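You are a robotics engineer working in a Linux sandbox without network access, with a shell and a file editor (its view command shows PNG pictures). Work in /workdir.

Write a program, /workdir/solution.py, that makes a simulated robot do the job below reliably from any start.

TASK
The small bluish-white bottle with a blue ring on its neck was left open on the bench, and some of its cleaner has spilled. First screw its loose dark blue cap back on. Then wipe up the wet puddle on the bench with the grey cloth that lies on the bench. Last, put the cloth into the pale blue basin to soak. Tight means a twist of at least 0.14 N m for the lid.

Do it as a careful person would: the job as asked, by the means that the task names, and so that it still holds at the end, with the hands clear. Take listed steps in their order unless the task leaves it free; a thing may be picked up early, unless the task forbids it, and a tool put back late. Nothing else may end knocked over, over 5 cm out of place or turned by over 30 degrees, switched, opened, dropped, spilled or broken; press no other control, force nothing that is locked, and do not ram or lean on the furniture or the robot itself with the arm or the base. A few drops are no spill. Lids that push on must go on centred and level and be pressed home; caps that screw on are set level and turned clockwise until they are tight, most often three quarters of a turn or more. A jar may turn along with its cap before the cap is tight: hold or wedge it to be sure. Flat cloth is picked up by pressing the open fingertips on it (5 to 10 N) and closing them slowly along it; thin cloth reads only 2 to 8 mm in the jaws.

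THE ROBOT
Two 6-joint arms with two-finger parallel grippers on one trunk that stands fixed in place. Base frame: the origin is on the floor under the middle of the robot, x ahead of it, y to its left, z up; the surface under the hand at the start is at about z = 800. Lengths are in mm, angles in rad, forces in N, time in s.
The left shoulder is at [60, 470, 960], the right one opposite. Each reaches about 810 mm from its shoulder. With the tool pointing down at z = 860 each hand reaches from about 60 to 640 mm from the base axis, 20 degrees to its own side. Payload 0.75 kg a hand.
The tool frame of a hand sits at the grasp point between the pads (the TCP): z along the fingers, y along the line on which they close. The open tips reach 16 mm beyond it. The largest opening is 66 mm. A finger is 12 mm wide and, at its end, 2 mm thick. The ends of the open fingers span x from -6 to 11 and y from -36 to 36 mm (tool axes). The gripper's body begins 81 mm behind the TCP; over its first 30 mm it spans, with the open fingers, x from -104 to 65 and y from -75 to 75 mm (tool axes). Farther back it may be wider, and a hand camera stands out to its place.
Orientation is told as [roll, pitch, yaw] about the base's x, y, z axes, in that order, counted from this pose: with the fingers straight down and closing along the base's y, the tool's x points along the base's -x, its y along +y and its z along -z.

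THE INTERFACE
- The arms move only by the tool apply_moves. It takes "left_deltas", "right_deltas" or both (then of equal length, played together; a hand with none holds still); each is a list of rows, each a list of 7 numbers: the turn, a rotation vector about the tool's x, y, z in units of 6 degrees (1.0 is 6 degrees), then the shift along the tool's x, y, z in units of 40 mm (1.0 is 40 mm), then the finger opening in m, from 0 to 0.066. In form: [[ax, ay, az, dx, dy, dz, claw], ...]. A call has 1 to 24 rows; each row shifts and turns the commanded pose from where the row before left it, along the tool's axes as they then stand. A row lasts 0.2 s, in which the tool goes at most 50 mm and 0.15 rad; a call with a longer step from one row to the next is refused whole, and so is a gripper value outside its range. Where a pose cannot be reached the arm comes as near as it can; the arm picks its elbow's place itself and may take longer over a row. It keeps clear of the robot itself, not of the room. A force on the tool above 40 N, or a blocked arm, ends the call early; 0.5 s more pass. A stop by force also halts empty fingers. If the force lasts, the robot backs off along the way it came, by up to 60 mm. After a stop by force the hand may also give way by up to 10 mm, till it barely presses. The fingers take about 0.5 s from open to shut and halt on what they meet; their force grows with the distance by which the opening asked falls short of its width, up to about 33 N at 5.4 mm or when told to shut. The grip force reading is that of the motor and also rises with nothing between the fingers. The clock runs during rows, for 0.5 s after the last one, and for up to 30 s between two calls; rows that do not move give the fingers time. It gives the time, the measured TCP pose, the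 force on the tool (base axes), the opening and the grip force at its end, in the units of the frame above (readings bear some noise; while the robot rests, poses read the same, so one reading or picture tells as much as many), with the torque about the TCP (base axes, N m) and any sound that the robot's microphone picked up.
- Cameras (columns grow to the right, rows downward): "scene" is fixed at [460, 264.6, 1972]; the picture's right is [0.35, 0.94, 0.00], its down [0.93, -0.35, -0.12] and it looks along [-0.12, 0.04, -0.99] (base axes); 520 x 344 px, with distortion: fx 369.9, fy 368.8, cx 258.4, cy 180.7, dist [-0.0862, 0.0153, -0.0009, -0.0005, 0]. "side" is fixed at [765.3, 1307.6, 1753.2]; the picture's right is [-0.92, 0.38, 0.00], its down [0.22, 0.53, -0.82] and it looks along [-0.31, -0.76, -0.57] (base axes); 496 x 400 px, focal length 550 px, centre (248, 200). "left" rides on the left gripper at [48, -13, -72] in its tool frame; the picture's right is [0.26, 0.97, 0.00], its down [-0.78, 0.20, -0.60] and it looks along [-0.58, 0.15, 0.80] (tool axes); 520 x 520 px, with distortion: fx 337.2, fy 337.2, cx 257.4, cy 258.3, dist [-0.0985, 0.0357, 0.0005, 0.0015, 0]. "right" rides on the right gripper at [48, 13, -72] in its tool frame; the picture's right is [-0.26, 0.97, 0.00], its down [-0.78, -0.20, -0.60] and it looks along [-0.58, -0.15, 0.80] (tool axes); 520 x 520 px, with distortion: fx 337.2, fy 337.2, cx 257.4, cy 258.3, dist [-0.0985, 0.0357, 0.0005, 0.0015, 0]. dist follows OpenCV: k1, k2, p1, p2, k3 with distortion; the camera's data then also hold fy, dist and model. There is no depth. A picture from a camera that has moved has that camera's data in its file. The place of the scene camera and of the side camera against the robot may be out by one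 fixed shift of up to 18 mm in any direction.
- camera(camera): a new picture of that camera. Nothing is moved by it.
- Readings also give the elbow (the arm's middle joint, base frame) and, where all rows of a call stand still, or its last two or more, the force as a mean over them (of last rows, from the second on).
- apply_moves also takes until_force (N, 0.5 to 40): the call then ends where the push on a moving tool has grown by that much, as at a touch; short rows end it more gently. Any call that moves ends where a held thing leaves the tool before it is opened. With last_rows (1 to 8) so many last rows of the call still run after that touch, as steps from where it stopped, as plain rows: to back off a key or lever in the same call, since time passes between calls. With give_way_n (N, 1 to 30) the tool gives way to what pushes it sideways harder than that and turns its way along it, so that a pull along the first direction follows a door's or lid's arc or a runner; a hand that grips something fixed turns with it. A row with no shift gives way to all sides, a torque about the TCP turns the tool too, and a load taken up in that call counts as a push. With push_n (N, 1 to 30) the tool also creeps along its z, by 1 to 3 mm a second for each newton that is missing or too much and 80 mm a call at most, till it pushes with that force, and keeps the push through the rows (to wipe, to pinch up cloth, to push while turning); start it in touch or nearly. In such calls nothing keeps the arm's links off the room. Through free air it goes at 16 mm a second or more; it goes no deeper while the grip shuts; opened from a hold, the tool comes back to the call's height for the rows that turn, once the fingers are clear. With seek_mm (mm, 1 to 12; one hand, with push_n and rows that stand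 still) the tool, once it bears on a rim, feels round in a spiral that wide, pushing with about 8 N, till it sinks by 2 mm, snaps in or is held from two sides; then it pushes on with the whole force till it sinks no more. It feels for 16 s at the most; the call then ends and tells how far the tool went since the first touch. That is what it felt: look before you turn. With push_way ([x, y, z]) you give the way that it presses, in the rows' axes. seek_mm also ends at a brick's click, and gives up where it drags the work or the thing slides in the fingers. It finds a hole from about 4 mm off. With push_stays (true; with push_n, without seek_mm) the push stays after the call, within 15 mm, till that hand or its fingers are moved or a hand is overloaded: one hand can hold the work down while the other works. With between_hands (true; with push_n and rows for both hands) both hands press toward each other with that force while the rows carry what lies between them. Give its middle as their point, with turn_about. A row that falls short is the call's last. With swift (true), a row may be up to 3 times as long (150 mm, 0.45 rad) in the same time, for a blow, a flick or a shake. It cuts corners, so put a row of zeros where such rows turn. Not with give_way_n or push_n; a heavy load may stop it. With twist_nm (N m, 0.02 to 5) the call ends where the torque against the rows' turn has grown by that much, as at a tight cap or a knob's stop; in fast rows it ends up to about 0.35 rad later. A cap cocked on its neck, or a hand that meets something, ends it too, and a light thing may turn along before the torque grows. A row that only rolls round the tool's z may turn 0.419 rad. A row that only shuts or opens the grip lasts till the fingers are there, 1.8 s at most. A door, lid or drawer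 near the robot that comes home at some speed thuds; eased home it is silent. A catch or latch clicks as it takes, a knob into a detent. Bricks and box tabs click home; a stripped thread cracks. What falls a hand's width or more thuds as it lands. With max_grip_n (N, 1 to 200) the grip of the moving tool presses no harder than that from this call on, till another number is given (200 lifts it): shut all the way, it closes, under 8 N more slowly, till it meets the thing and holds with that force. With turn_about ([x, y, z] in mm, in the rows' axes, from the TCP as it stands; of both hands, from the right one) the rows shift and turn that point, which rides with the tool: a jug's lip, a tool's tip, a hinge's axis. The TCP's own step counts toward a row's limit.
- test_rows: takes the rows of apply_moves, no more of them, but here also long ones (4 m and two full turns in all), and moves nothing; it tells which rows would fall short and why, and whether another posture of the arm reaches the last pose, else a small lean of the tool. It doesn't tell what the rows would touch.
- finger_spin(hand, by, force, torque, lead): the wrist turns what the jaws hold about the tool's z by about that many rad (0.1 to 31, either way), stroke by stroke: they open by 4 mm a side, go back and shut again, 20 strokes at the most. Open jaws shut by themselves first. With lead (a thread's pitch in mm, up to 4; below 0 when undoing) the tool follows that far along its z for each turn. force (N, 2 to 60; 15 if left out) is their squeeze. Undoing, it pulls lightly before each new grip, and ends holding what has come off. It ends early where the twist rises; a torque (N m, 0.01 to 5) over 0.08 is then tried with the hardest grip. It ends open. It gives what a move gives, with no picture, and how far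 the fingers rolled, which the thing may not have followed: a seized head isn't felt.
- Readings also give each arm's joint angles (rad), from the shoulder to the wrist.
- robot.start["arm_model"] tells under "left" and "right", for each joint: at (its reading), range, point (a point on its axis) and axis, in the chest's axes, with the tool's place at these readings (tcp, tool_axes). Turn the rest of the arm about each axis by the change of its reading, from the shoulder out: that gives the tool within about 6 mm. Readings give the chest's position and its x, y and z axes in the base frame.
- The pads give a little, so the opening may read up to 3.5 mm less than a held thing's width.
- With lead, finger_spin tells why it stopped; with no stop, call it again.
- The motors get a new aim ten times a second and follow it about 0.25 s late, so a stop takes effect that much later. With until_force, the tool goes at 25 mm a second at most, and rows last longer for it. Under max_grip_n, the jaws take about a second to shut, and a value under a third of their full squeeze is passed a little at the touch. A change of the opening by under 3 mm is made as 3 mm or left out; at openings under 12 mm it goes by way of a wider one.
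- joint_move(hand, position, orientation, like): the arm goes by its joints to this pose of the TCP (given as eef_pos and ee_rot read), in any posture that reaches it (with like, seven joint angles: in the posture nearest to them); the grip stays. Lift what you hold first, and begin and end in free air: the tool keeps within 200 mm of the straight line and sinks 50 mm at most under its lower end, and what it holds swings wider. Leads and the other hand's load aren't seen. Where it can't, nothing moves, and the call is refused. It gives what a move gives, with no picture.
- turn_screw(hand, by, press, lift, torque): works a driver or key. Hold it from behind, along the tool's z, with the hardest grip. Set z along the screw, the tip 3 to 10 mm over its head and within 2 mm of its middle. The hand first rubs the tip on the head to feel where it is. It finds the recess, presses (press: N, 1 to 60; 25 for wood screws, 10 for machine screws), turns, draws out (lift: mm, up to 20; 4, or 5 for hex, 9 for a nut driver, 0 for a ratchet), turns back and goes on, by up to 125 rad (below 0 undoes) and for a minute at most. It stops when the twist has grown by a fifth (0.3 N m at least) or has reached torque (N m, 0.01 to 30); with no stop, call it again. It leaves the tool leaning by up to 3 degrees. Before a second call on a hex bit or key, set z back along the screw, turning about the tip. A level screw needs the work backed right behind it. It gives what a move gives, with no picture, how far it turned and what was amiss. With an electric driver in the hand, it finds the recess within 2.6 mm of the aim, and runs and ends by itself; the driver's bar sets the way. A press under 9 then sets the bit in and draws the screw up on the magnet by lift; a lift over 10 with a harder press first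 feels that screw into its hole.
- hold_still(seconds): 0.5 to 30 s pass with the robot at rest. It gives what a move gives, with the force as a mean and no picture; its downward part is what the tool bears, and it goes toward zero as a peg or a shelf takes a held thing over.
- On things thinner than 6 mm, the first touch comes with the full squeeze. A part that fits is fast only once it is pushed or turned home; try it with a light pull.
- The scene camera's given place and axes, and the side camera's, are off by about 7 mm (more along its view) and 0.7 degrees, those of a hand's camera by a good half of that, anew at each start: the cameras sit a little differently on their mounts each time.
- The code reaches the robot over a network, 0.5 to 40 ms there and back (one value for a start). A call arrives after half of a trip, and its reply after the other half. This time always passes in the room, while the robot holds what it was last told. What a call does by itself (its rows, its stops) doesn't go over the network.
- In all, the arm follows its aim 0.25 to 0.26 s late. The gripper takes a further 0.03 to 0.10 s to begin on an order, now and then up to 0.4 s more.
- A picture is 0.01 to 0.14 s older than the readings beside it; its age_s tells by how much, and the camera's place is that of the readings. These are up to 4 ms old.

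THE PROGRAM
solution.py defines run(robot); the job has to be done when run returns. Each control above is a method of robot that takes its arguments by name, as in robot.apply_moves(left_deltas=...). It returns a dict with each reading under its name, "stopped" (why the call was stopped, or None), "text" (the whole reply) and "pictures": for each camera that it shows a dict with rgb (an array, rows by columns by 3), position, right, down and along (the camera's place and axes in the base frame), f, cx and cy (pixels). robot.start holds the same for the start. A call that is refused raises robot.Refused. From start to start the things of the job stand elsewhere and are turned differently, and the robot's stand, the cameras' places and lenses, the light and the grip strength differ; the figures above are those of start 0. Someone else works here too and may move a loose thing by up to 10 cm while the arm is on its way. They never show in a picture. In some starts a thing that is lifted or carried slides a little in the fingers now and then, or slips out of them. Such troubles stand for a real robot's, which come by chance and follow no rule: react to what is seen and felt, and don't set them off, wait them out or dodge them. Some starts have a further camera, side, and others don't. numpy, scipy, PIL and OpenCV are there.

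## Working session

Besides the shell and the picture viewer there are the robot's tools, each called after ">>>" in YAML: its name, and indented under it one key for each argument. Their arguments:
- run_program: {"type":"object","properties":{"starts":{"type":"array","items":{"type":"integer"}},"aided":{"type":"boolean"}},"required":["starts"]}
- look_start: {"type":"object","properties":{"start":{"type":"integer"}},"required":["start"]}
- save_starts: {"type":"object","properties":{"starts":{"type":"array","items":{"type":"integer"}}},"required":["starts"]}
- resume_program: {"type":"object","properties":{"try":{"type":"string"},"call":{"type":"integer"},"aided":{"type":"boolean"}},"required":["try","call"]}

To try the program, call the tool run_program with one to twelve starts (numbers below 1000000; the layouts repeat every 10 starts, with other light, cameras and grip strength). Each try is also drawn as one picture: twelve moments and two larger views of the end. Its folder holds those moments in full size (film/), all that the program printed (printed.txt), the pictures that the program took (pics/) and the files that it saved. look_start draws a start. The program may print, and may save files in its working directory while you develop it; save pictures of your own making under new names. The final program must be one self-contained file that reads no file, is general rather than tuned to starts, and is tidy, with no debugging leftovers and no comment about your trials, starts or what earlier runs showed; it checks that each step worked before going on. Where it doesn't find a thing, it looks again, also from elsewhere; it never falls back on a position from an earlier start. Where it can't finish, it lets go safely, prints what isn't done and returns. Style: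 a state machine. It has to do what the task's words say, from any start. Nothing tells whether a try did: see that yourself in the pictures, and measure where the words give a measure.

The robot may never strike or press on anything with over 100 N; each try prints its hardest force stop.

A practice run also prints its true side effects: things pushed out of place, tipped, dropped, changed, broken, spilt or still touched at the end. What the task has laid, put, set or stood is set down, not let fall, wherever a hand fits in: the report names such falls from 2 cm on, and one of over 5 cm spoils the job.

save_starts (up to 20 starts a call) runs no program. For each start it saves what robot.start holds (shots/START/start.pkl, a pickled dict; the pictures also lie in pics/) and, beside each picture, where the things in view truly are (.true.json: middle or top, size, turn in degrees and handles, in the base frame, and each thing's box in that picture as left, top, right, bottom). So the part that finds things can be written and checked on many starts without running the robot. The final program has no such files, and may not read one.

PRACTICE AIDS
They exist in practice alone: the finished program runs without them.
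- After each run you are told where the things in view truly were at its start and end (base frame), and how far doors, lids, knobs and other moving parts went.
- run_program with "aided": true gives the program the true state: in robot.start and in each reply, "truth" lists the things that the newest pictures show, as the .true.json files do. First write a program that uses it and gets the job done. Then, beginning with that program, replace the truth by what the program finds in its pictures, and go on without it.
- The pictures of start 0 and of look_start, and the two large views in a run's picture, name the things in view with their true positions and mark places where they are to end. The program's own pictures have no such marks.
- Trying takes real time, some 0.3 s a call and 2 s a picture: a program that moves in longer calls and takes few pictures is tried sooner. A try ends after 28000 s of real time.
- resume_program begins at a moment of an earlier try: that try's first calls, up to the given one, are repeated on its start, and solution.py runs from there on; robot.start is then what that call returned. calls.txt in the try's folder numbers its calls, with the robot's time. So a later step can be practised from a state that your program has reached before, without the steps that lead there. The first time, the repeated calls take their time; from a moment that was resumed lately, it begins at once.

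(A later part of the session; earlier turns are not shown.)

```bash
cd /workdir && sed -n 1,360p src/d_job.py
```

```text
# ---------------------------------------------------------------- the job

TRAVEL = BENCH + 245  # the height of the TCP at which the fingers clear the bottle
NECK_SPAN = 505.0  # from the left shoulder: so far the left hand can stand upright over the neck
LEANS = (0, 0.2, 0.4, 0.58, 0.75, -0.2, -0.4, -0.62)  # with these the hand's body stays off the bench
WIPING_ROOM = 125.0  # from the bottle to the puddle's middle
TWIST = 0.25  # N m beyond the wrist's own friction, well over what counts as tight


class Places:
    """Where the things are. The scene camera's error is learnt from the left hand's close looks."""

    def __init__(self):
        self.sightings, self.errors = {}, []

    def __getitem__(self, name):
        place, viewpoint = self.sightings[name]
        return place + self.correction(viewpoint)

    def correction(self, viewpoint):
        return np.median(self.errors, 0) if viewpoint == "scene" and self.errors else np.zeros(3)

    def note(self, name, place, viewpoint=None):
        self.sightings[name] = place, viewpoint

    def shift(self, name, way):
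        place, viewpoint = self.sightings[name]
        self.note(name, place + way, viewpoint)

    def confirm(self, name, place):
        seen, viewpoint = self.sightings[name]
        if viewpoint == "scene" and distances(place, seen) < 45:
            self.errors.append(level(place - seen))
        self.note(name, place)

    def rings(self):
        """The bottle and the basin's wall as stacks of upright rings."""
        stacks = dict(bottle=[(-30, 30, 0, 130), (-22, 22, 130, 142), (-15, 15, 142, 190)],
                      basin=[(100, 145, 0, 55), (125, 168, 55, 95), (148, BASIN_RADIUS, 95, BASIN_HEIGHT)])
        return [(*self[name][:2], inner, outer, BENCH + bottom, BENCH + top)
                for name, stack in stacks.items() for inner, outer, bottom, top in stack]


class Job:
    """The state machine. Each state is a method that returns the next state, or raises Trouble."""

    def __init__(self, robot):
        self.rig = Rig(robot)
        self.left, self.right = self.rig.left, self.rig.right
        self.places = Places()
        self.viewpoints = [camera for camera in ("scene", "side") if camera in robot.start["pictures"]]
        self.viewpoints += [(self.right, 0.95), (self.left, -0.7), (self.left, -0.1), (self.right, 0.5)]
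        self.seated = self.capped = self.wiped = self.soaked = False
        self.home = None  # the right hand's place when it took the bottle, for as long as that is not back
        self.cap_in_hand = None  # in the left tool's axes
        self.turned = 0.0  # how far the cap has been screwed on
        self.turnovers = self.missed_pinches = self.wipes = 0
        self.doubted_cloth = None  # where the cloth was thought to lie when a hand did not see it there

    def run(self):
        state, troubles = self.prepare, Counter()
        while state:
            try:
                state = state()
            except Trouble as trouble:
                print(f"{state.__name__}: {trouble}")
                troubles[state] += 1
                state = self.recover if troubles[state] <= 5 and troubles.total() <= 16 else None
        self.let_go()
        left_over = [step for step, done in (("screwing the cap on", self.capped), ("wiping up the puddle", self.wiped),
                                             ("putting the cloth in the basin", self.soaked)) if not done]
        print("Not done: " + ", ".join(left_over) + "." if left_over else "The job is done.")

    # ------------------------------------------------------------ looking and keeping clear

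    def overviews(self):
        """The bench as the fixed cameras show it, and then as each free hand's camera does from high up."""
        for viewpoint in self.viewpoints:
            if isinstance(viewpoint, str):
                yield viewpoint, Overview(View(self.rig.call("camera", camera=viewpoint)["pictures"][viewpoint]))
                continue
            hand, yaw = viewpoint
            if not hand.holds:
                hand.travel(at_height(hand.shoulder + 340 * heading(yaw), BENCH + 380), leaning_axes(yaw, 0.25))
                view = hand.look()
                self.park(hand)
                yield viewpoint, Overview(view)

    def sight(self, viewpoint, overview):
        """The places of the solid things in an overview, which is left with the bare bench."""
        basin = overview.basin()
        if basin is not None:
            overview.hide(np.vstack([Round(basin, UP).rims(200, BASIN_HEIGHT), Round(basin, UP).rims(135, 0)]))
        if self.right.holds == "bottle":
            bottle = self.places["bottle"] - self.places.correction(viewpoint)
        else:
            bottle = overview.bottle(self.seated)
        if bottle is not None:
            overview.hide(Round(bottle, UP).rims(BODY_RADIUS + 5, 0, 135))
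            overview.hide(Round(bottle, UP).rims(CAP_RADIUS + 4, 135, 190))
        cloth = overview.cloth()
        if cloth is None and basin is not None and self.capped:
            cloth = overview.cloth_in(basin)
        places = dict(basin=basin, cap=overview.cap(), cloth=cloth, bottle=None if self.right.holds else bottle)
        return {name: place for name, place in places.items() if place is not None}

    def search(self, *wanted):
        """Looks from one viewpoint after another for the wanted things and notes all it sees; gives the missing."""
        seen, clearest = set(), 0
        for viewpoint, overview in self.overviews():
            for name, place in self.sight(viewpoint, overview).items():
                if name not in seen:
                    self.places.note(name, place, viewpoint)
                    seen.add(name)
            if "puddle" in wanted and "puddle" not in seen:
                puddle, clearness = overview.puddle()
                if clearness > clearest:
                    self.places.note("puddle", puddle, viewpoint)
                    clearest = clearness
                if clearness >= 0.6:
                    seen.add("puddle")
            if seen >= set(wanted):
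                break
        return set(wanted) - seen - ({"puddle"} if clearest else set())

    def find(self, *wanted):
        missing = self.search(*wanted)
        if missing:
            raise Trouble("cannot find the " + ", the ".join(sorted(missing)))

    def keep_track(self, viewpoint, overview):
        """Follows the bottle and the basin in an overview, in case someone has moved them."""
        for name, place in self.sight(viewpoint, overview).items():
            if name in ("bottle", "basin") and 20 < distances(place + self.places.correction(viewpoint), self.places[name]) < 140:
                self.places.note(name, place, viewpoint)

    def room(self, hand, tcp, axes, opening=OPEN):
        """How near a hand comes to anything on its way down to a pose."""
        other = self.right if hand is self.left else self.left
        balls = np.vstack([hand.balls(tcp - back * axes[:, 2], axes, opening) for back in (0, 30, 60, 100)])
        return clearance(balls, self.places.rings(), other.balls(other.tcp, other.axes, other.opening))

    def free_spot(self, near, span, gap):
        """The nearest spot within the left hand's span that leaves a gap to the bottle and the basin."""
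        spots = GRID[36:160:4, ::4].reshape(-1, 3)
        lack = [distances(spots, self.left.shoulder) - span, 330 - distances(spots, self.left.shoulder),
                gap + BODY_RADIUS - distances(spots, self.places["bottle"]),
                gap + BASIN_RADIUS - distances(spots, self.places["basin"])]
        if not self.capped:
            lack.append(80 - distances(spots, self.places["puddle"].mean(0)))
        return spots[np.argmin(distances(spots, near) + 10 * np.maximum(lack, 0).sum(0))]

    def rise(self, hand):
        """Backs out along the fingers and goes up to where the hand clears everything."""
        if hand.tcp[2] < TRAVEL - 100:
            hand.travel(hand.tcp - 90 * hand.axes[:, 2], pace=20)
        if hand.tcp[2] < TRAVEL - 10:
            hand.travel(at_height(hand.tcp, TRAVEL), pace=25)

    def park(self, hand):
        """Rises, draws in and swings to a place beside the work."""
        self.rise(hand)
        if hand.tcp[2] < TRAVEL + 50:
            inward = -hand.outward(hand.tcp) * np.clip(hand.span(hand.tcp) - 400, 0, 80)
            hand.travel(at_height(hand.tcp + inward, TRAVEL + 65))
        place = at_height(hand.shoulder + [190, 0, 0], BENCH + 350)
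        if length(hand.tcp - place) > 30:
            hand.change_posture(place, FINGERS_DOWN, [0, -0.3, 0, 1.5, 0, 1.9, 0])

    def lay_down(self, hand):
        """Sets the cap or the cloth down on a free spot."""
        if hand.opening > 1.5:
            self.rise(hand)
            if hand.holds == "cap":
                spot = self.free_spot(hand.tcp, 430, 115) + 22 * UP
                axes = self.cap_pose(spot, lambda axes: self.unrest(spot, axes @ self.cap_in_hand.axis))
            else:
                spot = self.free_spot(hand.tcp, 600, 115) + 50 * UP
                axes = hand.tipped(spot, hand.facing(spot))
            self.carry(hand, at_height(spot - 60 * axes[:, 2], TRAVEL), axes)
            hand.move(spot + 15 * UP, hand.tipped(spot + 15 * UP, axes), pace=20, near_z=12)
            hand.press(3, [hand.row()] * 10)
        hand.grip(OPEN)
        hand.holds = None

    def carry(self, hand, tcp, axes):
        """Carries a thing to a pose; the hanging cloth goes round the bottle if that is in the way."""
        bottle, way = self.places["bottle"], level(tcp - hand.tcp)
        share = level(bottle - hand.tcp) @ way / max(way @ way, 1)
        beside = level(hand.tcp + share * way - bottle)
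        if hand.holds == "cloth" and 0 < share < 1 and length(beside) < 125:
            bend = at_height(bottle + 135 * unit(beside), tcp[2])
            hand.travel(bend, hand.facing(bend), pace=30)
        hand.travel(tcp, axes, pace=30)
        self.check_hold(hand)

    def check_hold(self, hand):
        if hand.opening < 2:
            raise Trouble(f"the {hand.holds} is not in the fingers")

    def let_go(self, keep_bottle=False):
        """Sets down what the hands hold, and parks them."""
        for hand in (self.left,) if keep_bottle else (self.left, self.right):
            try:
                if hand.holds == "bottle":
                    self.set_bottle_back()
                elif hand.holds:
                    self.lay_down(hand)
            except Trouble as trouble:
                print(f"setting down the {hand.holds}: {trouble}")
            try:
                if hand.claw < OPEN:
                    hand.grip(OPEN, rows=4)
                hand.holds = None
                self.park(hand)
            except Trouble as trouble:
                print(f"parking the {hand.name} hand: {trouble}")

    # ------------------------------------------------------------ states: getting ready

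    def prepare(self):
        for hand in (self.left, self.right):
            self.park(hand)
            for yaw in (0, 0.5, 0.9, 0.25):
                if yaw:
                    place = at_height(hand.shoulder + 320 * heading(-hand.side * yaw), BENCH + 310)
                    hand.travel(place, hand.facing(place))
                if hand.calibrate():
                    break
            else:
                raise Trouble(f"the {hand.name} camera does not show the fingers")
            self.park(hand)
        return self.survey

    def survey(self):
        """Looks the bench over and takes up the job where it stands."""
        if self.right.holds:
            if self.capped:
                return self.release_bottle
            return self.regrip_cap if self.seated or self.search("cap") else self.pick_cap
        if not self.capped:
            self.find("bottle", "basin", *([] if "puddle" in self.places.sightings else ["puddle"]))
            return self.hold_bottle
        self.find("bottle", "basin", "cloth")
        if self.wipes and not self.wiped:
            self.look_at_puddle()
        self.soaked = not self.must_wipe() and distances(self.places["cloth"], self.places["basin"]).max() < 140
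        if self.soaked:
            return None if self.home is None else self.hold_bottle
        return self.hold_bottle if self.crowds_puddle(self.places["bottle"]) else self.pick_cloth

    def recover(self):
        """Empties and parks the hands, all but a sound hold on the bottle, and begins again with a look."""
        self.let_go(keep_bottle=self.right.holds == "bottle" and self.right.opening > 45 and not self.capped)
        return self.prepare if self.left.mount is None or self.right.mount is None else self.survey

    # ------------------------------------------------------------ states: the bottle

    def hold_bottle(self):
        """The right hand takes the bottle round its body, from the side."""
        hand = self.right
        bottle = Round(self.places["bottle"] - FOOT * UP, UP)

        def pose(back):
            axes = tool_axes(hand.outward(bottle.origin) - 0.17 * UP, -UP)
            return bottle.at(-65) - min(back, hand.span(bottle.origin) - 290) * axes[:, 2], axes

        tcp, axes = pose(150)
        hand.change_posture(at_height(tcp, TRAVEL), axes, [bearing(hand.outward(tcp)), -0.3, 0, 2.6, 0, -1, 0])
        for back, within in ((160, 140), (110, 30), (60, 15)):
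            hand.move(*pose(back), near=3, near_z=12)
            view = hand.look()
            if self.seated:
                cap = self.see_cap(Round(bottle.at(CAP_SEAT), UP), within + 5, view)
                view.cover(cap.rims(CAP_RADIUS, -CAP_HEIGHT / 2, CAP_HEIGHT / 2))
                bottle = Round(cap.at(-CAP_SEAT), UP)
            found = find_bottle(view, bottle, within)
            if found is None:
                raise Trouble("the bottle is not where it was seen")
            bottle = hand.plumb(found)
        hand.move(*pose(30), near=1.5, near_z=12)
        hand.move(*pose(0), near=1.5, near_z=12, pace=12)
        hand.grip(0, force=15, rows=6)
        if not 48 < hand.opening < 63:
            raise Trouble("the right hand missed the bottle")
        hand.holds = "bottle"
        if self.home is None:
            self.home = hand.tcp
        if distances(bottle.origin, self.places["bottle"]) > 40:
            self.places.note("bottle", at_height(bottle.origin, BENCH))
        return self.survey

    def slide_bottle(self, place):
        hand, start = self.right, self.right.tcp
        goal = start + level(place - self.places["bottle"])
        for _ in range(4):
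            if distances(goal, hand.tcp) < 4 or hand.step(at_height(goal, hand.tcp[2]), pace=8):
                break
        self.places.shift("bottle", level(hand.tcp - start))

    def spot_for_bottle(self, suits, near):
        """The spot nearest to a place that suits, and to which the bottle can slide without meeting anything."""
        bottle, spots = self.places["bottle"], GRID[24:120:2, 80:280:2].reshape(-1, 3)
        avoid = [(self.places["basin"], BASIN_RADIUS + 50), (self.places["puddle"].mean(0), 80)]
        avoid += [] if self.left.holds or self.seated else [(self.places["cap"], 60)]
        for spot in spots[np.argsort(distances(spots, near))]:
            way = np.linspace(bottle, spot, 12)
            if 420 < self.right.span(spot) < 720 and suits(spot) and all(
                    distances(way, place).min() > min(gap, distances(bottle, place) - 1) for place, gap in avoid):
                return spot
        raise Trouble("there is no free spot for the bottle")

    def bring_neck_in_reach(self):
        bottle = self.places["bottle"]
        if self.left.span(bottle) > NECK_SPAN + 5:
            self.slide_bottle(self.spot_for_bottle(lambda spot: self.left.span(spot) < NECK_SPAN, bottle))

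    def crowds_puddle(self, place, spare=0):
        return self.must_wipe() and distances(place, self.places["puddle"].mean(0)) < WIPING_ROOM + spare

    def set_bottle_back(self):
        """Lets go of the bottle where it was taken, or beside that while the cloth needs the room."""
        hand = self.right
        home = self.places["bottle"] + level(self.home - hand.tcp)
        away = level(home - self.places["puddle"].mean(0))
        place = home + unit(away) * np.clip(165 - length(away), 0, 25) * self.must_wipe()
        place[0] = max(place[0], min(home[0], 265))
        if self.capped and self.crowds_puddle(place, 10):
            place = self.spot_for_bottle(lambda spot: not self.crowds_puddle(spot, 30), home)
        if hand.opening > 45:
            self.slide_bottle(place)
            if distances(hand.tcp, self.home) < 33:
                self.home = None
        hand.grip(OPEN, rows=4)
        hand.holds = None

    def release_bottle(self):
        self.set_bottle_back()
        self.park(self.right)
        return self.survey

    # ------------------------------------------------------------ states: the cap

    def cap_pose(self, tcp, fault, yaws=None):
        """Of the axes with which the left hand has room at a point, those with the least `fault(axes)`."""
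        hand, options = self.left, []
        outward = bearing(hand.outward(tcp))
        for yaw in outward + np.arange(-2.7, 2.8, 0.2) if yaws is None else yaws:
            for lean in LEANS:
                axes = leaning_axes(yaw, lean)
                room = self.room(hand, tcp, axes, 50)
                if room > 12:
                    options.append((300 * fault(axes) - min(room, 35) + 2 * abs(wrapped(yaw - outward) - 0.5), axes))
        for _, axes in sorted(options, key=lambda option: option[0]):
            if hand.gets_to(tcp, axes):
                return axes
        raise Trouble("the left hand has no room for the cap")

    def cap_grip(self, cap):
        """Axes that hold the cap across, from as near over its closed end as can be."""
```

```bash
cd /workdir && sed -n 360,700p src/d_job.py; cat src/dbg.py my/wrap.py my/full.py my/f1.py my/ed.py
```

```text
        """Axes that hold the cap across, from as near over its closed end as can be."""
        yaws = None if abs(cap.axis[2]) > 0.5 else (bearing(cap.axis), bearing(-cap.axis))
        return self.cap_pose(cap.origin + 8 * UP, lambda axes: angle_between(cap.axis, -axes[:, 2]), yaws)

    def unrest(self, tcp, axis):
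        """How ill a cap with this axis is set down: best standing, else lying ready for a good grip."""
        tilt = angle_between(axis, UP)
        if abs(tilt - np.pi / 2) > 0.3:
            return tilt if tilt < 0.45 else 3 + min(tilt, np.pi - tilt)
        lying = Round(tcp - 8 * UP, level(axis))
        return abs(tilt - np.pi / 2) + angle_between(lying.axis, -self.cap_grip(lying)[:, 2])

    def see_cap(self, cap, within, view=None):
        found = find_cap(view or self.left.look(), cap, within)
        if found is None:
            raise Trouble("the cap is not where it was seen")
        return found

    def see_bottle(self, view, within):
        """Finds the bottle in a picture of the left hand, which learns its sag from it."""
        found = find_bottle(view, Round(self.places["bottle"] - FOOT * UP, UP), within)
        if found is None:
            raise Trouble("the bottle does not show")
        bottle = self.left.plumb(found)
        self.places.confirm("bottle", at_height(bottle.origin, BENCH))
        return bottle

    def grip_cap(self, cap, axes):
        """Comes in on the cap, with looks on the way, and shuts the fingers on it; None if it is the other way round."""
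        hand = self.left

        def before(distance):
            return cap.origin + 8 * UP - distance * axes[:, 2]

        for distance in (102, 37):
            if before(distance)[2] < hand.tcp[2] + 20:
                hand.move(before(distance), hand.tipped(before(distance), axes), near=3, near_z=10)
                view = hand.look()
                found = self.see_cap(cap, 30, view)
                if is_reversed(view, found):
                    return None
                cap = Round(found.origin, cap.axis)
        hand.claw = 50
        hand.move(before(17), axes, near=1.2, near_z=6, pace=10)
        hand.move(before(0), axes, near=1.2, near_z=2, pace=10)
        hand.grip(0, force=20, rows=6)
        if not 22 < hand.opening < 31:
            raise Trouble("the left hand missed the cap")
        self.cap_in_hand = Round(-8 * UP @ axes, cap.axis @ axes)
        return cap

    def lift_cap(self):
        """Lifts the cap. One that is not upright in the fingers is set down better, to be taken again."""
        hand = self.left
        hand.holds = "cap"
        self.rise(hand)
        self.check_hold(hand)
        if angle_between(self.cap_in_hand.axis, -UP) < 0.1:
            return self.seat_cap
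        self.turnovers += 1
        if self.turnovers > 8:
            raise Trouble("the cap does not stand upright")
        self.lay_down(hand)
        self.park(hand)
        return self.survey

    def pick_cap(self):
        hand, place = self.left, self.places["cap"]
        towards = wrapped(bearing(self.places["bottle"] - place) - bearing(hand.outward(place)))
        hand.travel(at_height(place, TRAVEL + 30), hand.facing(place, np.clip(towards, -2.5, 2.5)))
        self.see_bottle(hand.look(), 100)
        cap = find_loose_cap(hand.look(), self.places["cap"], 140)
        if cap is None:
            raise Trouble("the cap is not where it was seen")
        cap = Round(at_height(cap.origin, place[2]), cap.axis)
        bottle = self.places["bottle"]
        if distances(bottle, cap.origin) < (75 if cap.axis[2] else 110):
            self.places.confirm("cap", cap.origin)
            self.slide_bottle(self.spot_for_bottle(lambda spot: distances(spot, cap.origin) > 115, bottle))
        likelier = -cap.axis if cap.axis @ hand.outward(place) > 0 else cap.axis
        for cap.axis in (likelier, -likelier):
            axes = self.cap_grip(cap)
            hand.travel(at_height(cap.origin - 100 * axes[:, 2], TRAVEL), axes)
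            gripped = self.grip_cap(cap, axes)
            if gripped:
                self.places.confirm("cap", gripped.origin)
                return self.lift_cap
            self.rise(hand)
        raise Trouble("cannot tell the cap's ends apart")

    def see_held_cap(self, view):
        """Measures where the cap sits in the fingers, and leaves it out of the view."""
        hand = self.left
        self.check_hold(hand)
        cap = self.see_cap(Round(hand.tcp + hand.axes @ self.cap_in_hand.origin, -hand.axes[:, 2]), 20, view)
        view.cover(cap.rims(CAP_RADIUS, -CAP_HEIGHT / 2, CAP_HEIGHT / 2))
        self.cap_in_hand = Round((cap.origin - hand.tcp) @ hand.axes, cap.axis @ hand.axes)
        x, _, z = self.cap_in_hand.origin
        if abs(x) > 5 or z > 19 or angle_between(self.cap_in_hand.axis, -UP) > 0.14:
            raise Trouble("the cap has slid in the fingers")

    def seat_cap(self):
        """Lines the cap up with the neck by sight while it sinks; where it meets the rim, it rises and tries again."""
        hand = self.left
        self.bring_neck_in_reach()
        axes = hand.facing(self.places["bottle"], 2.3)
        hand.travel(at_height(self.places["bottle"], TRAVEL + 5) - 15 * axes[:, 0], axes, pace=30)
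        bottle, bias = None, np.zeros(3)

        def offset():
            return hand.tcp + hand.axes @ self.cap_in_hand.at(-CAP_HEIGHT / 2) - bottle.at(MOUTH) - bias

        for _ in range(45):
            view = hand.look()
            self.see_held_cap(view)
            found = bottle and best_fit(view, bottle, bottle_curves, (1,), 0.03)
            bottle = hand.plumb(found) if found and found.support["all"] > 0.6 else self.see_bottle(view, 60)
            aside, gap = level(offset()), offset()[2]
            if gap < 11 and length(aside) < 0.8:
                hand.step(hand.tcp - max(gap + 6, 3) * UP, pace=3)
                for _ in range(2):
                    hand.press(5, [hand.row()] * 8)
                    if offset()[2] < -15:
                        hand.holds, self.seated = None, True
                        return self.tighten
                sight_line = bottle.at(MOUTH) - view.eye
                bias = bias + sight_line * np.clip(offset()[2], -3, 3) / sight_line[2]
                hand.move(hand.tcp + 22 * UP, pace=10, near=5)
            elif gap < 3.5:
                hand.move(hand.tcp + (22 - gap) * UP, pace=10, near=5)
            else:
                hand.step(hand.tcp - aside - max(0.45 * (gap - 10), 1.5) * UP, axes if gap > 25 else None, pace=6)
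        raise Trouble("the cap does not go onto the neck")

    def regrip_cap(self):
        """Takes hold again of a cap that is on the neck; one that was not set there is lifted and set anew."""
        hand = self.left
        self.bring_neck_in_reach()
        cap = Round(self.places["bottle"] + (CAP_SEAT - FOOT) * UP, UP)
        axes = hand.facing(cap.origin, 2.3)
        hand.travel(at_height(cap.origin, TRAVEL + 10), axes)
        cap = find_cap(hand.look(), cap, 60)
        if cap is None or not self.grip_cap(Round(cap.origin, UP), axes):
            self.seated, self.turned = False, 0.0
            raise Trouble("cannot find the cap")
        return self.tighten if self.seated else self.lift_cap

    def twist(self):
        return -float(self.left.read("ft_torque") @ self.left.axes[:, 2])

    def tighten(self):
        """Turns the cap clockwise, stroke by stroke, till it takes the full twist."""
        hand = self.left
        self.right.grip(0, force=28)
        hand.grip(0)
        friction, resists = None, 0
        while friction is None or self.twist() < friction + TWIST:
            if self.turned > 5 * np.pi:
                raise Trouble("the cap does not get tight")
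            roll = hand.joints[6]
            rows = int((roll - hand.limits[6, 0] - 0.1) / 0.1)
            if rows < 1:
                hand.grip(45)
                hand.play([hand.row(rotation=(0, 0, -0.4))] * 7)
                hand.grip(0, rows=5)
                continue
            if resists:
                hand.play([hand.row(rotation=(0, 0, 0.035))])
                resists -= 1
            elif hand.play([hand.row(rotation=(0, 0, 0.1))] * min(rows, 24 if friction else 8), push_n=4, twist_nm=0.16):
                resists = 16
            self.turned += max(roll - hand.joints[6], 0.01)
            friction = friction or np.clip(self.twist(), 0.04, 0.2)
            if self.twist() > friction + 0.1:
                resists = max(resists, 2)
        if self.turned < 2:
            hand.play([hand.row(rotation=(0, 0, -0.1))] * int(10 * self.turned + 3))
            hand.holds, self.seated, self.turned = "cap", False, 0.0
            raise Trouble("the cap has gone on askew")
        cap = Round(hand.tcp + 7 * hand.axes[:, 2], UP)
        hand.grip(50)
        hand.travel(hand.tcp + 45 * UP, pace=15)
        self.see_cap(cap, 15)
        self.capped, hand.claw = True, OPEN
        self.park(hand)
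        return self.release_bottle

    # ------------------------------------------------------------ states: the cloth

    def cloth_grip(self, hand):
        """A pose, near the cloth's middle, at which a hand can pinch it, and how far that is from the middle."""
        cloth = self.places["cloth"]
        middle, options = cloth.mean(0), []
        for point in cloth[::7]:
            tcp = at_height(point, BENCH + 22)
            for swerve in (0, -0.35, 0.35, -0.7, 0.7):
                for lean in np.arange(0, 0.86, 0.07):
                    axes = leaning_axes(bearing(hand.outward(tcp)) + swerve, lean)
                    if hand.reaches(tcp, axes, 12 * self.missed_pinches * (hand is self.left)):
                        options.append((length(point - middle) + 70 * lean ** 2 + 15 * abs(swerve), tcp, axes))
                        break
        for _, tcp, axes in sorted(options, key=lambda option: option[0]):
            if self.room(hand, tcp, axes) > 20:
                return tcp, axes, distances(tcp, middle)
        return None, None, np.inf

    def pinch_cloth(self, hand, tcp, axes):
        """Presses the open fingertips on the cloth, closes them slowly and lifts it."""
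        hover, middle = tcp - 130 * axes[:, 2], self.places["cloth"].mean(0)
        hand.travel(at_height(hover - 40 * hand.outward(hover), TRAVEL + 20), axes)
        hand.travel(at_height(hover, max(hover[2], TRAVEL - 60)), axes)
        hand.move(hover, hand.tipped(hover, axes), near_z=12)
        looked_again = self.doubted_cloth is not None and distances(middle, self.doubted_cloth) < 15
        if not looked_again and not Overview(hand.look()).cloth_at(tcp):
            self.doubted_cloth = middle
            raise Trouble("the cloth is not where it was seen")
        self.missed_pinches += 1
        hand.move(tcp - 30 * axes[:, 2], axes, pace=15, near=5, near_z=12)
        hand.step(tcp + 12 * UP, axes, pace=8)
        hand.press(7, [hand.row()] * 10)
        rows = []
        for hand.claw in np.r_[np.linspace(60, 0, 11), 0, 0, 0]:
            rows.append(hand.row())
        if hand.press(7, rows, max_grip_n=200):
            hand.grip(0)
        hand.holds = "cloth"
        self.rise(hand)
        self.check_hold(hand)
        self.missed_pinches = 0

    def pick_cloth(self):
        tcp, axes, off_middle = self.cloth_grip(self.left)
        if off_middle > 60:
            return self.fetch_cloth
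        self.pinch_cloth(self.left, tcp, axes)
        return self.wipe if self.must_wipe() else self.soak

    def fetch_cloth(self):
        """The right hand brings a far cloth to where the left one can take it."""
        tcp, axes, _ = self.cloth_grip(self.right)
        if tcp is None:
            raise Trouble("the cloth is out of reach")
        self.pinch_cloth(self.right, tcp, axes)
        self.lay_down(self.right)
        self.park(self.right)
        return self.survey

    def must_wipe(self):
        return not self.wiped and self.wipes < 5

    def wiping_way(self):
        """Axes and points for a stroke across the puddle, a round along its edge and a stroke back, clear of things."""
        hand, puddle = self.left, self.places["puddle"]
        middle = at_height(puddle.mean(0), BENCH + 33)
        radius = np.clip(np.percentile(distances(puddle, middle), 80), 20, 60)
        spots = middle + np.mgrid[-100:101:5, -100:101:5, 0:1].reshape(3, -1).T
        outward = hand.outward(middle)
        edge = middle + radius * np.array([heading(bearing(outward) + angle) for angle in np.linspace(np.pi, 4 * np.pi, 37)])
        wanted = np.vstack([np.linspace(middle + 1.4 * radius * outward, edge[0], 10), edge,
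                            np.linspace(edge[-1], middle - 1.4 * radius * outward, 10)])
        options = []
        for roll in np.arange(-2.4, 2.5, 0.15):
            axes = hand.tipped(wanted[0] + 30 * UP, hand.facing(middle, roll))
            balls = hand.balls(middle, axes, 15) + np.pad(spots - middle, ((0, 0), (0, 1)))[:, None]
            free = spots[(clearance(balls, self.places.rings()) > 12) & (distances(spots, self.places["bottle"]) > 110)
                         & (distances(spots, self.places["basin"]) > BASIN_RADIUS)]
            if len(free):
                gaps = distances(wanted[:, None], free)
                options.append((gaps.min(1).mean() + abs(roll), axes, free[gaps.argmin(1)]))
        if not options:
            raise Trouble("there is no room to wipe")
        return min(options, key=lambda option: option[0])[1:]

    def wipe(self):
        hand = self.left
        self.keep_track(*next(self.overviews()))
        if self.crowds_puddle(self.places["bottle"], -15):
            raise Trouble("the bottle stands too near the puddle")
        axes, way = self.wiping_way()
        self.carry(hand, at_height(way[0], max(hand.tcp[2], TRAVEL) - 20), axes)
        hand.move(way[0] + 30 * UP, axes, pace=20, near_z=12)
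        hand.press(6, [hand.row()] * 14)
        self.check_hold(hand)
        way = way + level(hand.tcp - way[0]) * np.linspace(1, 0, len(way))[:, None] ** 8
        way = np.vstack([np.linspace(a, b, int(length(b - a) / 10) + 1, endpoint=False) for a, b in zip(way, way[1:])])
        stopped = hand.press(6, hand.rows([(point, hand.axes) for point in way]))
        if stopped:
            raise Trouble(f"the wiping was stopped: {stopped}")
        self.rise(hand)
        self.check_hold(hand)
        self.wipes += 1
        return self.inspect

    def over_basin(self):
        hand, tcp = self.left, self.places["basin"] + 370 * UP
        if length(hand.tcp - tcp) > 30:
            hand.travel(at_height(hand.tcp, tcp[2] - 30), pace=30)
            self.carry(hand, tcp, hand.facing(tcp))

    def look_at_puddle(self):
        """Looks for what is left of the puddle, from the first viewpoint that shows its place."""
        for viewpoint, overview in self.overviews():
            self.keep_track(viewpoint, overview)
            middle = self.places["puddle"].mean(0) - self.places.correction(viewpoint)
            if overview.wetness()[1][distances(GRID, middle) < 45].mean() > 0.8:
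                left_over, _ = overview.puddle(100, distances(GRID, middle) < 80)
                self.wiped = left_over is None
                if not self.wiped:
                    self.places.note("puddle", left_over, viewpoint)
                return

    def inspect(self):
        self.over_basin()
        self.look_at_puddle()
        return self.wipe if self.must_wipe() else self.soak

    def soak(self):
        """Lowers the cloth to the bottom of the basin and lets go."""
        hand = self.left
        self.over_basin()
        basin = self.places["basin"]
        hand.travel(basin + 220 * UP, hand.facing(basin), pace=25)
        hand.move(basin + 62 * UP, hand.tipped(basin + 62 * UP, hand.facing(basin)), pace=15, near_z=10)
        hand.grip(OPEN, rows=5)
        hand.holds = None
        self.park(hand)
        return self.survey


def run(robot):
    Job(robot).run()


import pickle
np.set_printoptions(precision=1, suppress=True, linewidth=170)
LOG=[]
_call=Rig.call
def _logged(self,control,**a):
    r=_call(self,control,**a)
    LOG.append(dict(control=control,args=a,reading={k:v for k,v in self.reading.items() if k not in('pictures','arm_model')},pictures=r.get('pictures') if control=='camera' else None,mounts={x.name:x.mount for x in(self.left,self.right)}))
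    return r
Rig.call=_logged
def dump(): pickle.dump(LOG,open('log.pkl','wb'))
def tru(rig,name):
    for t in rig.reading.get('truth',[]):
        if t['name'].endswith(name): return t
def tt(rig,name):
    t=tru(rig,name); return t and (t['centre'],t.get('tilt'),t.get('yaw'))
def show(tag,b): print(tag, None if b is None else (b.origin,np.degrees(b.axis[:2]),{str(k):round(float(v),2) for k,v in (b.support or {}).items()}))
def notes(r): return [l for l in r['text'].split('\n') if not l.startswith(('left_','right_','chest','t:')) and 'joints allow' not in l]
def _wrap():
    import functools
    def short(t,n):
        x=tru(t.rig,n)
        return None if not x else (x['centre'],x.get('tilt'),x.get('yaw'))
    for name in 'prepare survey recover hold_bottle pick_cap seat_cap regrip_cap tighten release_bottle pick_cloth fetch_cloth wipe inspect soak slide_bottle lay_down lift_cap'.split():
        if not hasattr(Job,name): continue
        def mk(f,name):
            @functools.wraps(f)
            def g(self,*a,**k):
                print(f'== {name} t={self.rig.reading["t"]} call={len(LOG)}',*[x for x in a if isinstance(x,np.ndarray)])
                try: return f(self,*a,**k)
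                finally:
                    m=lambda x: (x if x.ndim==1 else x.mean(0))[:2]
                    if name in('survey','inspect','soak'): print('  seen',*[f'{n} {m(self.places[n])}'+('' if self.places.sightings[n][1]=='scene' else '*') for n in sorted(self.places.sightings)],*[e[:2] for e in self.places.errors])
                    if name=='tighten': print('  turned',self.turned)
                    if 'truth' in self.rig.reading and name not in('prepare','survey'): print('  true',short(self,'bottle'),short(self,'lid'),short(self,'cloth'))
            return g
        setattr(Job,name,mk(getattr(Job,name),name))
    G=globals()
    for name in('find_cap','find_bottle'):
        def mk(f,name):
            def g(*a,**k):
                r=f(*a,**k)
                if not QUIET or r is None: show(f'  [{len(LOG)}] {name}',r)
                return r
            return g
        G[name]=mk(G[name],name)
    tw=Job.twist; last=[0]; QUIET=[]
    def twist(self):
        r=tw(self)
        if last[0]!=len(LOG): print(f'  [{len(LOG)}] twist {r:.3f} j6 {self.left.joints[6]:.2f} z {self.left.tcp[2]}',(self.rig.reading['stopped'] or '')[:60])
        last[0]=len(LOG); return r
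    Job.twist=twist
    sh=Job.see_held_cap; JOB=[]
    def see(self,view):
        QUIET.append(1); JOB[:]=[self]
        try: sh(self,view)
        finally: QUIET.clear(); print(f'  [{len(LOG)}] in hand',self.cap_in_hand.origin,np.degrees(self.cap_in_hand.axis[:2]),self.left.opening,end='')
    Job.see_held_cap=see
    pl=Arm.plumb
    def plumb(self,thing):
        r=pl(self,thing)
        if JOB and self.holds=='cap':
            j=JOB[0]; b,c=tru(j.rig,'bottle'),tru(j.rig,'lid')
            print('  off',self.tcp+self.axes@j.cap_in_hand.at(-14)-r.at(MOUTH),'sup %.2f'%thing.support['all'],*(['true',np.subtract(c['centre'],b['centre'])-[0,0,104.8],b['tilt'],c['tilt']] if b and c else []))
        return r
    Arm.plumb=plumb
    cc=Job.check_hold
    def check(self,hand):
        if hand.holds=='cloth': print(f'  [{len(LOG)}] cloth',hand.tcp,hand.opening)
        return cc(self,hand)
    Job.check_hold=check
    call=Rig.call
    def c(self,control,**a):
        r=call(self,control,**a)
        n=[x for x in notes(r) if x!='taken' and 'torque grew' not in x]
        if n: print(f'  [{len(LOG)}] {control}:',[x[:200] for x in n])
        return r
    Rig.call=c
_wrap()
def _wrap():
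    import functools
    def short(t,n):
        x=tru(t.rig,n)
        return None if not x else (x['centre'],x.get('tilt'),x.get('yaw'))
    for name in 'prepare survey recover hold_bottle pick_cap seat_cap regrip_cap tighten release_bottle pick_cloth fetch_cloth wipe inspect soak slide_bottle lay_down lift_cap'.split():
        if not hasattr(Job,name): continue
        def mk(f,name):
            @functools.wraps(f)
            def g(self,*a,**k):
                print(f'== {name} t={self.rig.reading["t"]} call={len(LOG)}',*[x for x in a if isinstance(x,np.ndarray)])
                try: return f(self,*a,**k)
                finally:
                    m=lambda x: (x if x.ndim==1 else x.mean(0))[:2]
                    if name in('survey','inspect','soak'): print('  seen',*[f'{n} {m(self.places[n])}'+('' if self.places.sightings[n][1]=='scene' else '*') for n in sorted(self.places.sightings)],*[e[:2] for e in self.places.errors])
                    if name=='tighten': print('  turned',self.turned)
                    if 'truth' in self.rig.reading and name not in('prepare','survey'): print('  true',short(self,'bottle'),short(self,'lid'),short(self,'cloth'))
            return g
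        setattr(Job,name,mk(getattr(Job,name),name))
    G=globals()
    for name in('find_cap','find_bottle'):
        def mk(f,name):
            def g(*a,**k):
                r=f(*a,**k)
                if not QUIET or r is None: show(f'  [{len(LOG)}] {name}',r)
                return r
            return g
        G[name]=mk(G[name],name)
    tw=Job.twist; last=[0]; QUIET=[]
    def twist(self):
        r=tw(self)
        if last[0]!=len(LOG): print(f'  [{len(LOG)}] twist {r:.3f} j6 {self.left.joints[6]:.2f} z {self.left.tcp[2]}',(self.rig.reading['stopped'] or '')[:60])
        last[0]=len(LOG); return r
    Job.twist=twist
    sh=Job.see_held_cap; JOB=[]
    def see(self,view):
        QUIET.append(1); JOB[:]=[self]
        try: sh(self,view)
        finally: QUIET.clear(); print(f'  [{len(LOG)}] in hand',self.cap_in_hand.origin,np.degrees(self.cap_in_hand.axis[:2]),self.left.opening,end='')
    Job.see_held_cap=see
    pl=Arm.plumb
    def plumb(self,thing):
        r=pl(self,thing)
        if JOB and self.holds=='cap':
            j=JOB[0]; b,c=tru(j.rig,'bottle'),tru(j.rig,'lid')
            print('  off',self.tcp+self.axes@j.cap_in_hand.at(-14)-r.at(MOUTH),'sup %.2f'%thing.support['all'],*(['true',np.subtract(c['centre'],b['centre'])-[0,0,104.8],b['tilt'],c['tilt']] if b and c else []))
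        return r
    Arm.plumb=plumb
    cc=Job.check_hold
    def check(self,hand):
        if hand.holds=='cloth': print(f'  [{len(LOG)}] cloth',hand.tcp,hand.opening)
        return cc(self,hand)
    Job.check_hold=check
    call=Rig.call
    def c(self,control,**a):
        r=call(self,control,**a)
        n=[x for x in notes(r) if x!='taken' and 'torque grew' not in x]
        if n: print(f'  [{len(LOG)}] {control}:',[x[:200] for x in n])
        return r
    Rig.call=c
_wrap()
def run(robot):
    try: Job(robot).run()
    finally: dump()
def _wrap():
    import functools
    def short(t,n):
        x=tru(t.rig,n)
        return None if not x else (x['centre'],x.get('tilt'),x.get('yaw'))
    for name in 'prepare survey recover hold_bottle pick_cap seat_cap regrip_cap tighten release_bottle pick_cloth fetch_cloth wipe inspect soak slide_bottle lay_down lift_cap'.split():
        if not hasattr(Job,name): continue
        def mk(f,name):
            @functools.wraps(f)
            def g(self,*a,**k):
                print(f'== {name} t={self.rig.reading["t"]} call={len(LOG)}',*[x for x in a if isinstance(x,np.ndarray)])
                try: return f(self,*a,**k)
                finally:
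                    m=lambda x: (x if x.ndim==1 else x.mean(0))[:2]
                    if name in('survey','inspect','soak'): print('  seen',*[f'{n} {m(self.places[n])}'+('' if self.places.sightings[n][1]=='scene' else '*') for n in sorted(self.places.sightings)],*[e[:2] for e in self.places.errors])
                    if name=='tighten': print('  turned',self.turned)
                    if 'truth' in self.rig.reading and name not in('prepare','survey'): print('  true',short(self,'bottle'),short(self,'lid'),short(self,'cloth'))
            return g
        setattr(Job,name,mk(getattr(Job,name),name))
    G=globals()
    for name in('find_cap','find_bottle'):
        def mk(f,name):
            def g(*a,**k):
                r=f(*a,**k)
                if not QUIET or r is None: show(f'  [{len(LOG)}] {name}',r)
                return r
            return g
        G[name]=mk(G[name],name)
    tw=Job.twist; last=[0]; QUIET=[]
    def twist(self):
        r=tw(self)
        if last[0]!=len(LOG): print(f'  [{len(LOG)}] twist {r:.3f} j6 {self.left.joints[6]:.2f} z {self.left.tcp[2]}',(self.rig.reading['stopped'] or '')[:60])
        last[0]=len(LOG); return r
    Job.twist=twist
    sh=Job.see_held_cap; JOB=[]
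    def see(self,view):
        QUIET.append(1); JOB[:]=[self]
        try: sh(self,view)
        finally: QUIET.clear(); print(f'  [{len(LOG)}] in hand',self.cap_in_hand.origin,np.degrees(self.cap_in_hand.axis[:2]),self.left.opening,end='')
    Job.see_held_cap=see
    pl=Arm.plumb
    def plumb(self,thing):
        r=pl(self,thing)
        if JOB and self.holds=='cap':
            j=JOB[0]; b,c=tru(j.rig,'bottle'),tru(j.rig,'lid')
            print('  off',self.tcp+self.axes@j.cap_in_hand.at(-14)-r.at(MOUTH),'sup %.2f'%thing.support['all'],*(['true',np.subtract(c['centre'],b['centre'])-[0,0,104.8],b['tilt'],c['tilt']] if b and c else []))
        return r
    Arm.plumb=plumb
    cc=Job.check_hold
    def check(self,hand):
        if hand.holds=='cloth': print(f'  [{len(LOG)}] cloth',hand.tcp,hand.opening)
        return cc(self,hand)
    Job.check_hold=check
    call=Rig.call
    def c(self,control,**a):
        r=call(self,control,**a)
        n=[x for x in notes(r) if x!='taken' and 'torque grew' not in x]
        if n: print(f'  [{len(LOG)}] {control}:',[x[:200] for x in n])
        return r
    Rig.call=c
_wrap()
def run(robot):
    job=Job(robot)
    try:
        job.prepare(); job.survey(); job.hold_bottle(); job.survey()
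        hand=job.left; cg=job.cap_grip; gc=job.grip_cap
        # the program is told that the cap is the other way round, so it turns it upside down itself
        job.cap_grip=lambda cap: cg(Round(cap.origin,-cap.axis)) if FLIP else cg(cap)
        for k in range(4):
            FLIP=k==0
            job.pick_cap(); FLIP=False
            if k==0: job.cap_in_hand.axis=-job.cap_in_hand.axis
            print('in hand',job.cap_in_hand.axis*100)
            if job.lift_cap()==job.seat_cap: break
            job.survey(); print(tru(job.rig,'lid'))
    except Trouble as t: print('TROUBLE',t)
    finally: dump()
def sub(p,*pairs):
    s=open(p).read()
    for a,b in pairs:
        assert s.count(a)==1,(p,a,s.count(a))
        s=s.replace(a,b)
    open(p,'w').write(s)
def between(p,a,b,new):
    s=open(p).read(); i=s.index(a); j=s.index(b,i); open(p,'w').write(s[:i]+new+s[j:])
J='src/d_job.py'; A='src/c_arm.py'; V='src/b_view.py'; W='src/b_wide.py'; G='src/a_geom.py'
```

```bash
cd /workdir && cat my/off.py my/c2.py my/r.py my/j.py; ls runs | tail -30; cat runs/021_start15/printed.txt | cut -c1-220 | head -80
```

```text
import glob,pickle,sys
for f in sorted(glob.glob('/workdir/src/[a-z]_*.py')): exec(compile(open(f).read(),f,'exec'))
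np.set_printoptions(precision=1, suppress=True, linewidth=170)
def load(run): return pickle.load(open(glob.glob(f'/workdir/runs/{run}*/log.pkl')[0],'rb'))
def pose(e,h): return np.array(e['reading'][h+'_eef_pos']),Rotation.from_euler('xyz',e['reading'][h+'_ee_rot']).as_matrix()@FINGERS_DOWN
def views(L,cam):
    out=[]
    for i,e in enumerate(L):
        if e['pictures'] and cam in e['pictures']:
            v=View(e['pictures'][cam]); v.e=e; v.i=i+1
            if cam in('left','right'):
                v.tcp,v.tool=pose(e,cam); m=e['mounts'][cam]
                if m is not None: v.eye,v.axes=v.tcp+v.tool@m[0],m[1]@v.tool.T
            out.append(v)
    return out
LAST=[]
_fo=fit_outline
def fit_outline(view,curves,project,*a):
    x,s=_fo(view,curves,project,*a); view.last=[(project(x,p),k) for p,k in curves(x) if len(p)>1]; return x,s
def draw(v,k=1,crop=None,sz=None):
    im=cv2.resize(v.rgb[...,::-1].astype(np.uint8),None,fx=k,fy=k,interpolation=cv2.INTER_CUBIC); cs=getattr(v,'last',[])
    for px,kind in cs:
        for q in px: cv2.circle(im,tuple(np.round(q*k+(k-1)/2).astype(int).tolist()),1,(0,0,255),-1)
    if crop:
        q=np.vstack([p for p,_ in cs]).mean(0)*k if cs else np.array(im.shape[1::-1])/2
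        q=np.clip(q-crop/2,0,np.array(im.shape[1::-1])-crop).astype(int); im=im[q[1]:q[1]+crop,q[0]:q[0]+crop].copy()
    cv2.putText(im,str(getattr(v,'i','')),(3,14),0,0.5,(0,0,255),1)
    return im
def sheet(ims,cols,out='/workdir/my/a.png',sz=None):
    if sz: ims=[cv2.resize(i,None,fx=sz/max(i.shape),fy=sz/max(i.shape),interpolation=cv2.INTER_AREA) for i in ims]
    H=max(i.shape[0] for i in ims); W=max(i.shape[1] for i in ims); ims=[cv2.copyMakeBorder(i,0,H-i.shape[0],0,W-i.shape[1],0) for i in ims]
    while len(ims)%cols: ims.append(np.zeros_like(ims[0]))
    cv2.imwrite(out,np.vstack([np.hstack(ims[i:i+cols]) for i in range(0,len(ims),cols)]))
def show(tag,b): print(tag, None if b is None else (b.origin,np.degrees(b.axis[:2]),{str(k):round(float(v),2) for k,v in (b.support or {}).items()}))
import json,os
def shot(s):
    st=pickle.load(open(f'/workdir/shots/{s}/start.pkl','rb')); T={}
    for f in glob.glob(f'/workdir/shots/{s}/pics/*.true.json'):
        for t in json.load(open(f))['things']: T[t['name'].split()[-1]]=t
    return st,T
def shots(): return sorted(int(d) for d in os.listdir('/workdir/shots') if os.path.exists(f'/workdir/shots/{d}/start.pkl'))
exec(open('/workdir/my/off.py').read())
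ims=[]
for a in sys.argv[1:]:
    run,cam,idx=a.split(':'); L=load(run)
    for v in views(L,cam):
        if v.i in map(int,idx.split(',')): ims.append(draw(v))
sheet(ims,min(3,len(ims)))
exec(open('/workdir/my/off.py').read())
L=load(sys.argv[1]); lo,hi=int(sys.argv[2]),int(sys.argv[3]); h=sys.argv[4] if len(sys.argv)>4 else 'left'
for i in range(lo,min(hi,len(L))+1):
    e=L[i-1]; r=e['reading']; T={t['name'].split()[-1]:t for t in r.get('truth',[])}
    a={k:(len(v) if 'deltas' in k else v) for k,v in e['args'].items() if k not in('like','orientation','position')}
    g=lambda n: (T[n]['centre'],T[n].get('tilt'),T[n].get('yaw')) if n in T else None
    print(i,e['control'][:5],a,'t',r['t'],r[h+'_eef_pos'],'F',r[h+'_ft_force'],'op',r[h+'_opening'],'| B',g('bottle'),'C',g('lid'),(r['stopped'] or '')[:70])
exec(open('/workdir/my/off.py').read())
L=load(sys.argv[1]); lo,hi=int(sys.argv[2]),int(sys.argv[3]); h=sys.argv[4] if len(sys.argv)>4 else 'left'
for i in range(lo,min(hi,len(L))+1):
    e=L[i-1]; r=e['reading']; t,R=pose(e,h)
    s=''
    if h+'_deltas' in e['args']:
        q,Q=pose(L[i-2],h)
        for w in e['args'][h+'_deltas']: q=q+Q@np.array(w[3:6])*40; Q=Q@turn(np.array(w[:3])*np.radians(6))
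        s=f'ask {q} z{np.round(Q[:,2]*100)}'
    print(i,e['control'][:5],t,'z',np.round(R[:,2]*100),'j',' '.join('%.2f'%x for x in r[h+'_joint angles']),'F',np.array(r[h+'_ft_force']),'op',r[h+'_opening'],s,(r['stopped'] or '')[:60])
016_start8
016_start9
017_start1
017_start2
017_start4
017_start5
017_start7
018_start10
018_start11
018_start12
018_start14
018_start15
018_start17
018_start18
018_start19
018_start20
018_start26
018_start28
019_start14
019_start15
019_start18
019_start19
019_start20
019_start28
020_start15
020_start19
021_start12
021_start15
021_start19
021_start7
== prepare t=0.0 call=0
== survey t=2.6 call=4
  seen basin [493.9 388.1] bottle [300.   67.5] cap [297.9 160.9] cloth [500.2 -54.3] puddle [409.  138.7]
== hold_bottle t=2.6 call=5
  [8] find_bottle (array([317.9,  70.6, 960.2]), array([ 1.7, -0.1]), {'ring': 1.0, 'body': 0.92, 'all': 0.94})
  [11] find_bottle (array([315.7,  71.3, 961.6]), array([-0.3, -0.5]), {'ring': 1.0, 'body': 0.94, 'all': 0.95})
  [13] find_bottle (array([315.4,  71.8, 959.6]), array([-0.1, -0.3]), {'ring': 0.97, 'body': 0.91, 'all': 0.92})
  true ([315.0, 76.0, 892.0], 0, 118.0) ([310.0, 170.0, 814.0], 0, -90.0) ([519.0, -43.0, 818.0], None, None)
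== survey t=17.4 call=16
  seen basin [493.8 388. ] bottle [300.   67.5] cap [297.8 161.1] cloth [500.2 -54.5] puddle [409.  138.7]
== pick_cap t=17.4 call=17
  [19] find_bottle (array([314.9,  85.5, 950.2]), array([ 1.2, -2.1]), {'ring': 0.99, 'body': 0.96, 'mouth': 0.87, 'all': 0.94})
  [20] find_cap (array([313. , 175.5, 808.4]), array([-1.8,  5.7]), {'body': 0.99, 'all': 0.99})
  [24] find_cap (array([323.8, 175.3, 817.1]), array([-2.4,  0.6]), {'body': 0.98, 'all': 0.98})
  [27] find_cap (array([321. , 174.7, 816.6]), array([-1.9,  0.7]), {'body': 0.95, 'all': 0.95})
  true ([316.0, 76.0, 892.0], 0, 118.0) ([311.0, 171.0, 814.0], 0, -90.0) ([519.0, -43.0, 818.0], None, None)
in hand [68.2 -0.  73.2]
== lift_cap t=39.2 call=34
== lay_down t=42.6 call=36
  true None None None
  true None None None
== survey t=61.3 call=44
  seen basin [514.1 401.5] bottle [317.5  81. ]* cap [262.3 210.2] cloth [520.5 -40.4] puddle [429.3 152.2] [17.5 13.5] [23.2 13.7]
None
== pick_cap t=61.3 call=45
  [47] find_bottle (array([315.2,  84. , 946.4]), array([ 1.5, -2.6]), {'ring': 0.99, 'body': 0.9, 'mouth': 0.96, 'all': 0.92})
  [48] find_cap (array([259.7, 207.4, 815.4]), array([-2. ,  7.7]), {'body': 0.98, 'all': 0.98})
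  [51] find_cap (array([262.5, 207.7, 810.8]), array([-12.9,   8.8]), {'body': 0.94, 'all': 0.94})
  [53] find_cap (array([258.1, 211. , 814.8]), array([-0.8,  1.2]), {'body': 0.95, 'all': 0.95})
  true ([316.0, 77.0, 891.0], 0, 119.0) ([255.0, 204.0, 814.0], 180, 90.0) ([519.0, -43.0, 818.0], None, None)
in hand [   0.    0. -100.]
== lift_cap t=79.0 call=60
  true ([316.0, 77.0, 891.0], 0, 119.0) ([252.0, 210.0, 1038.0], 178, 90.0) ([519.0, -43.0, 818.0], None, None)
```

```bash
cd /workdir && python3 my/c2.py 021_start15:left:48,51,53,20,24,27 && ls -la my/a.png
```

```text
-rw-r--r-- 1 agent agent 1862252 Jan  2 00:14 my/a.png
```

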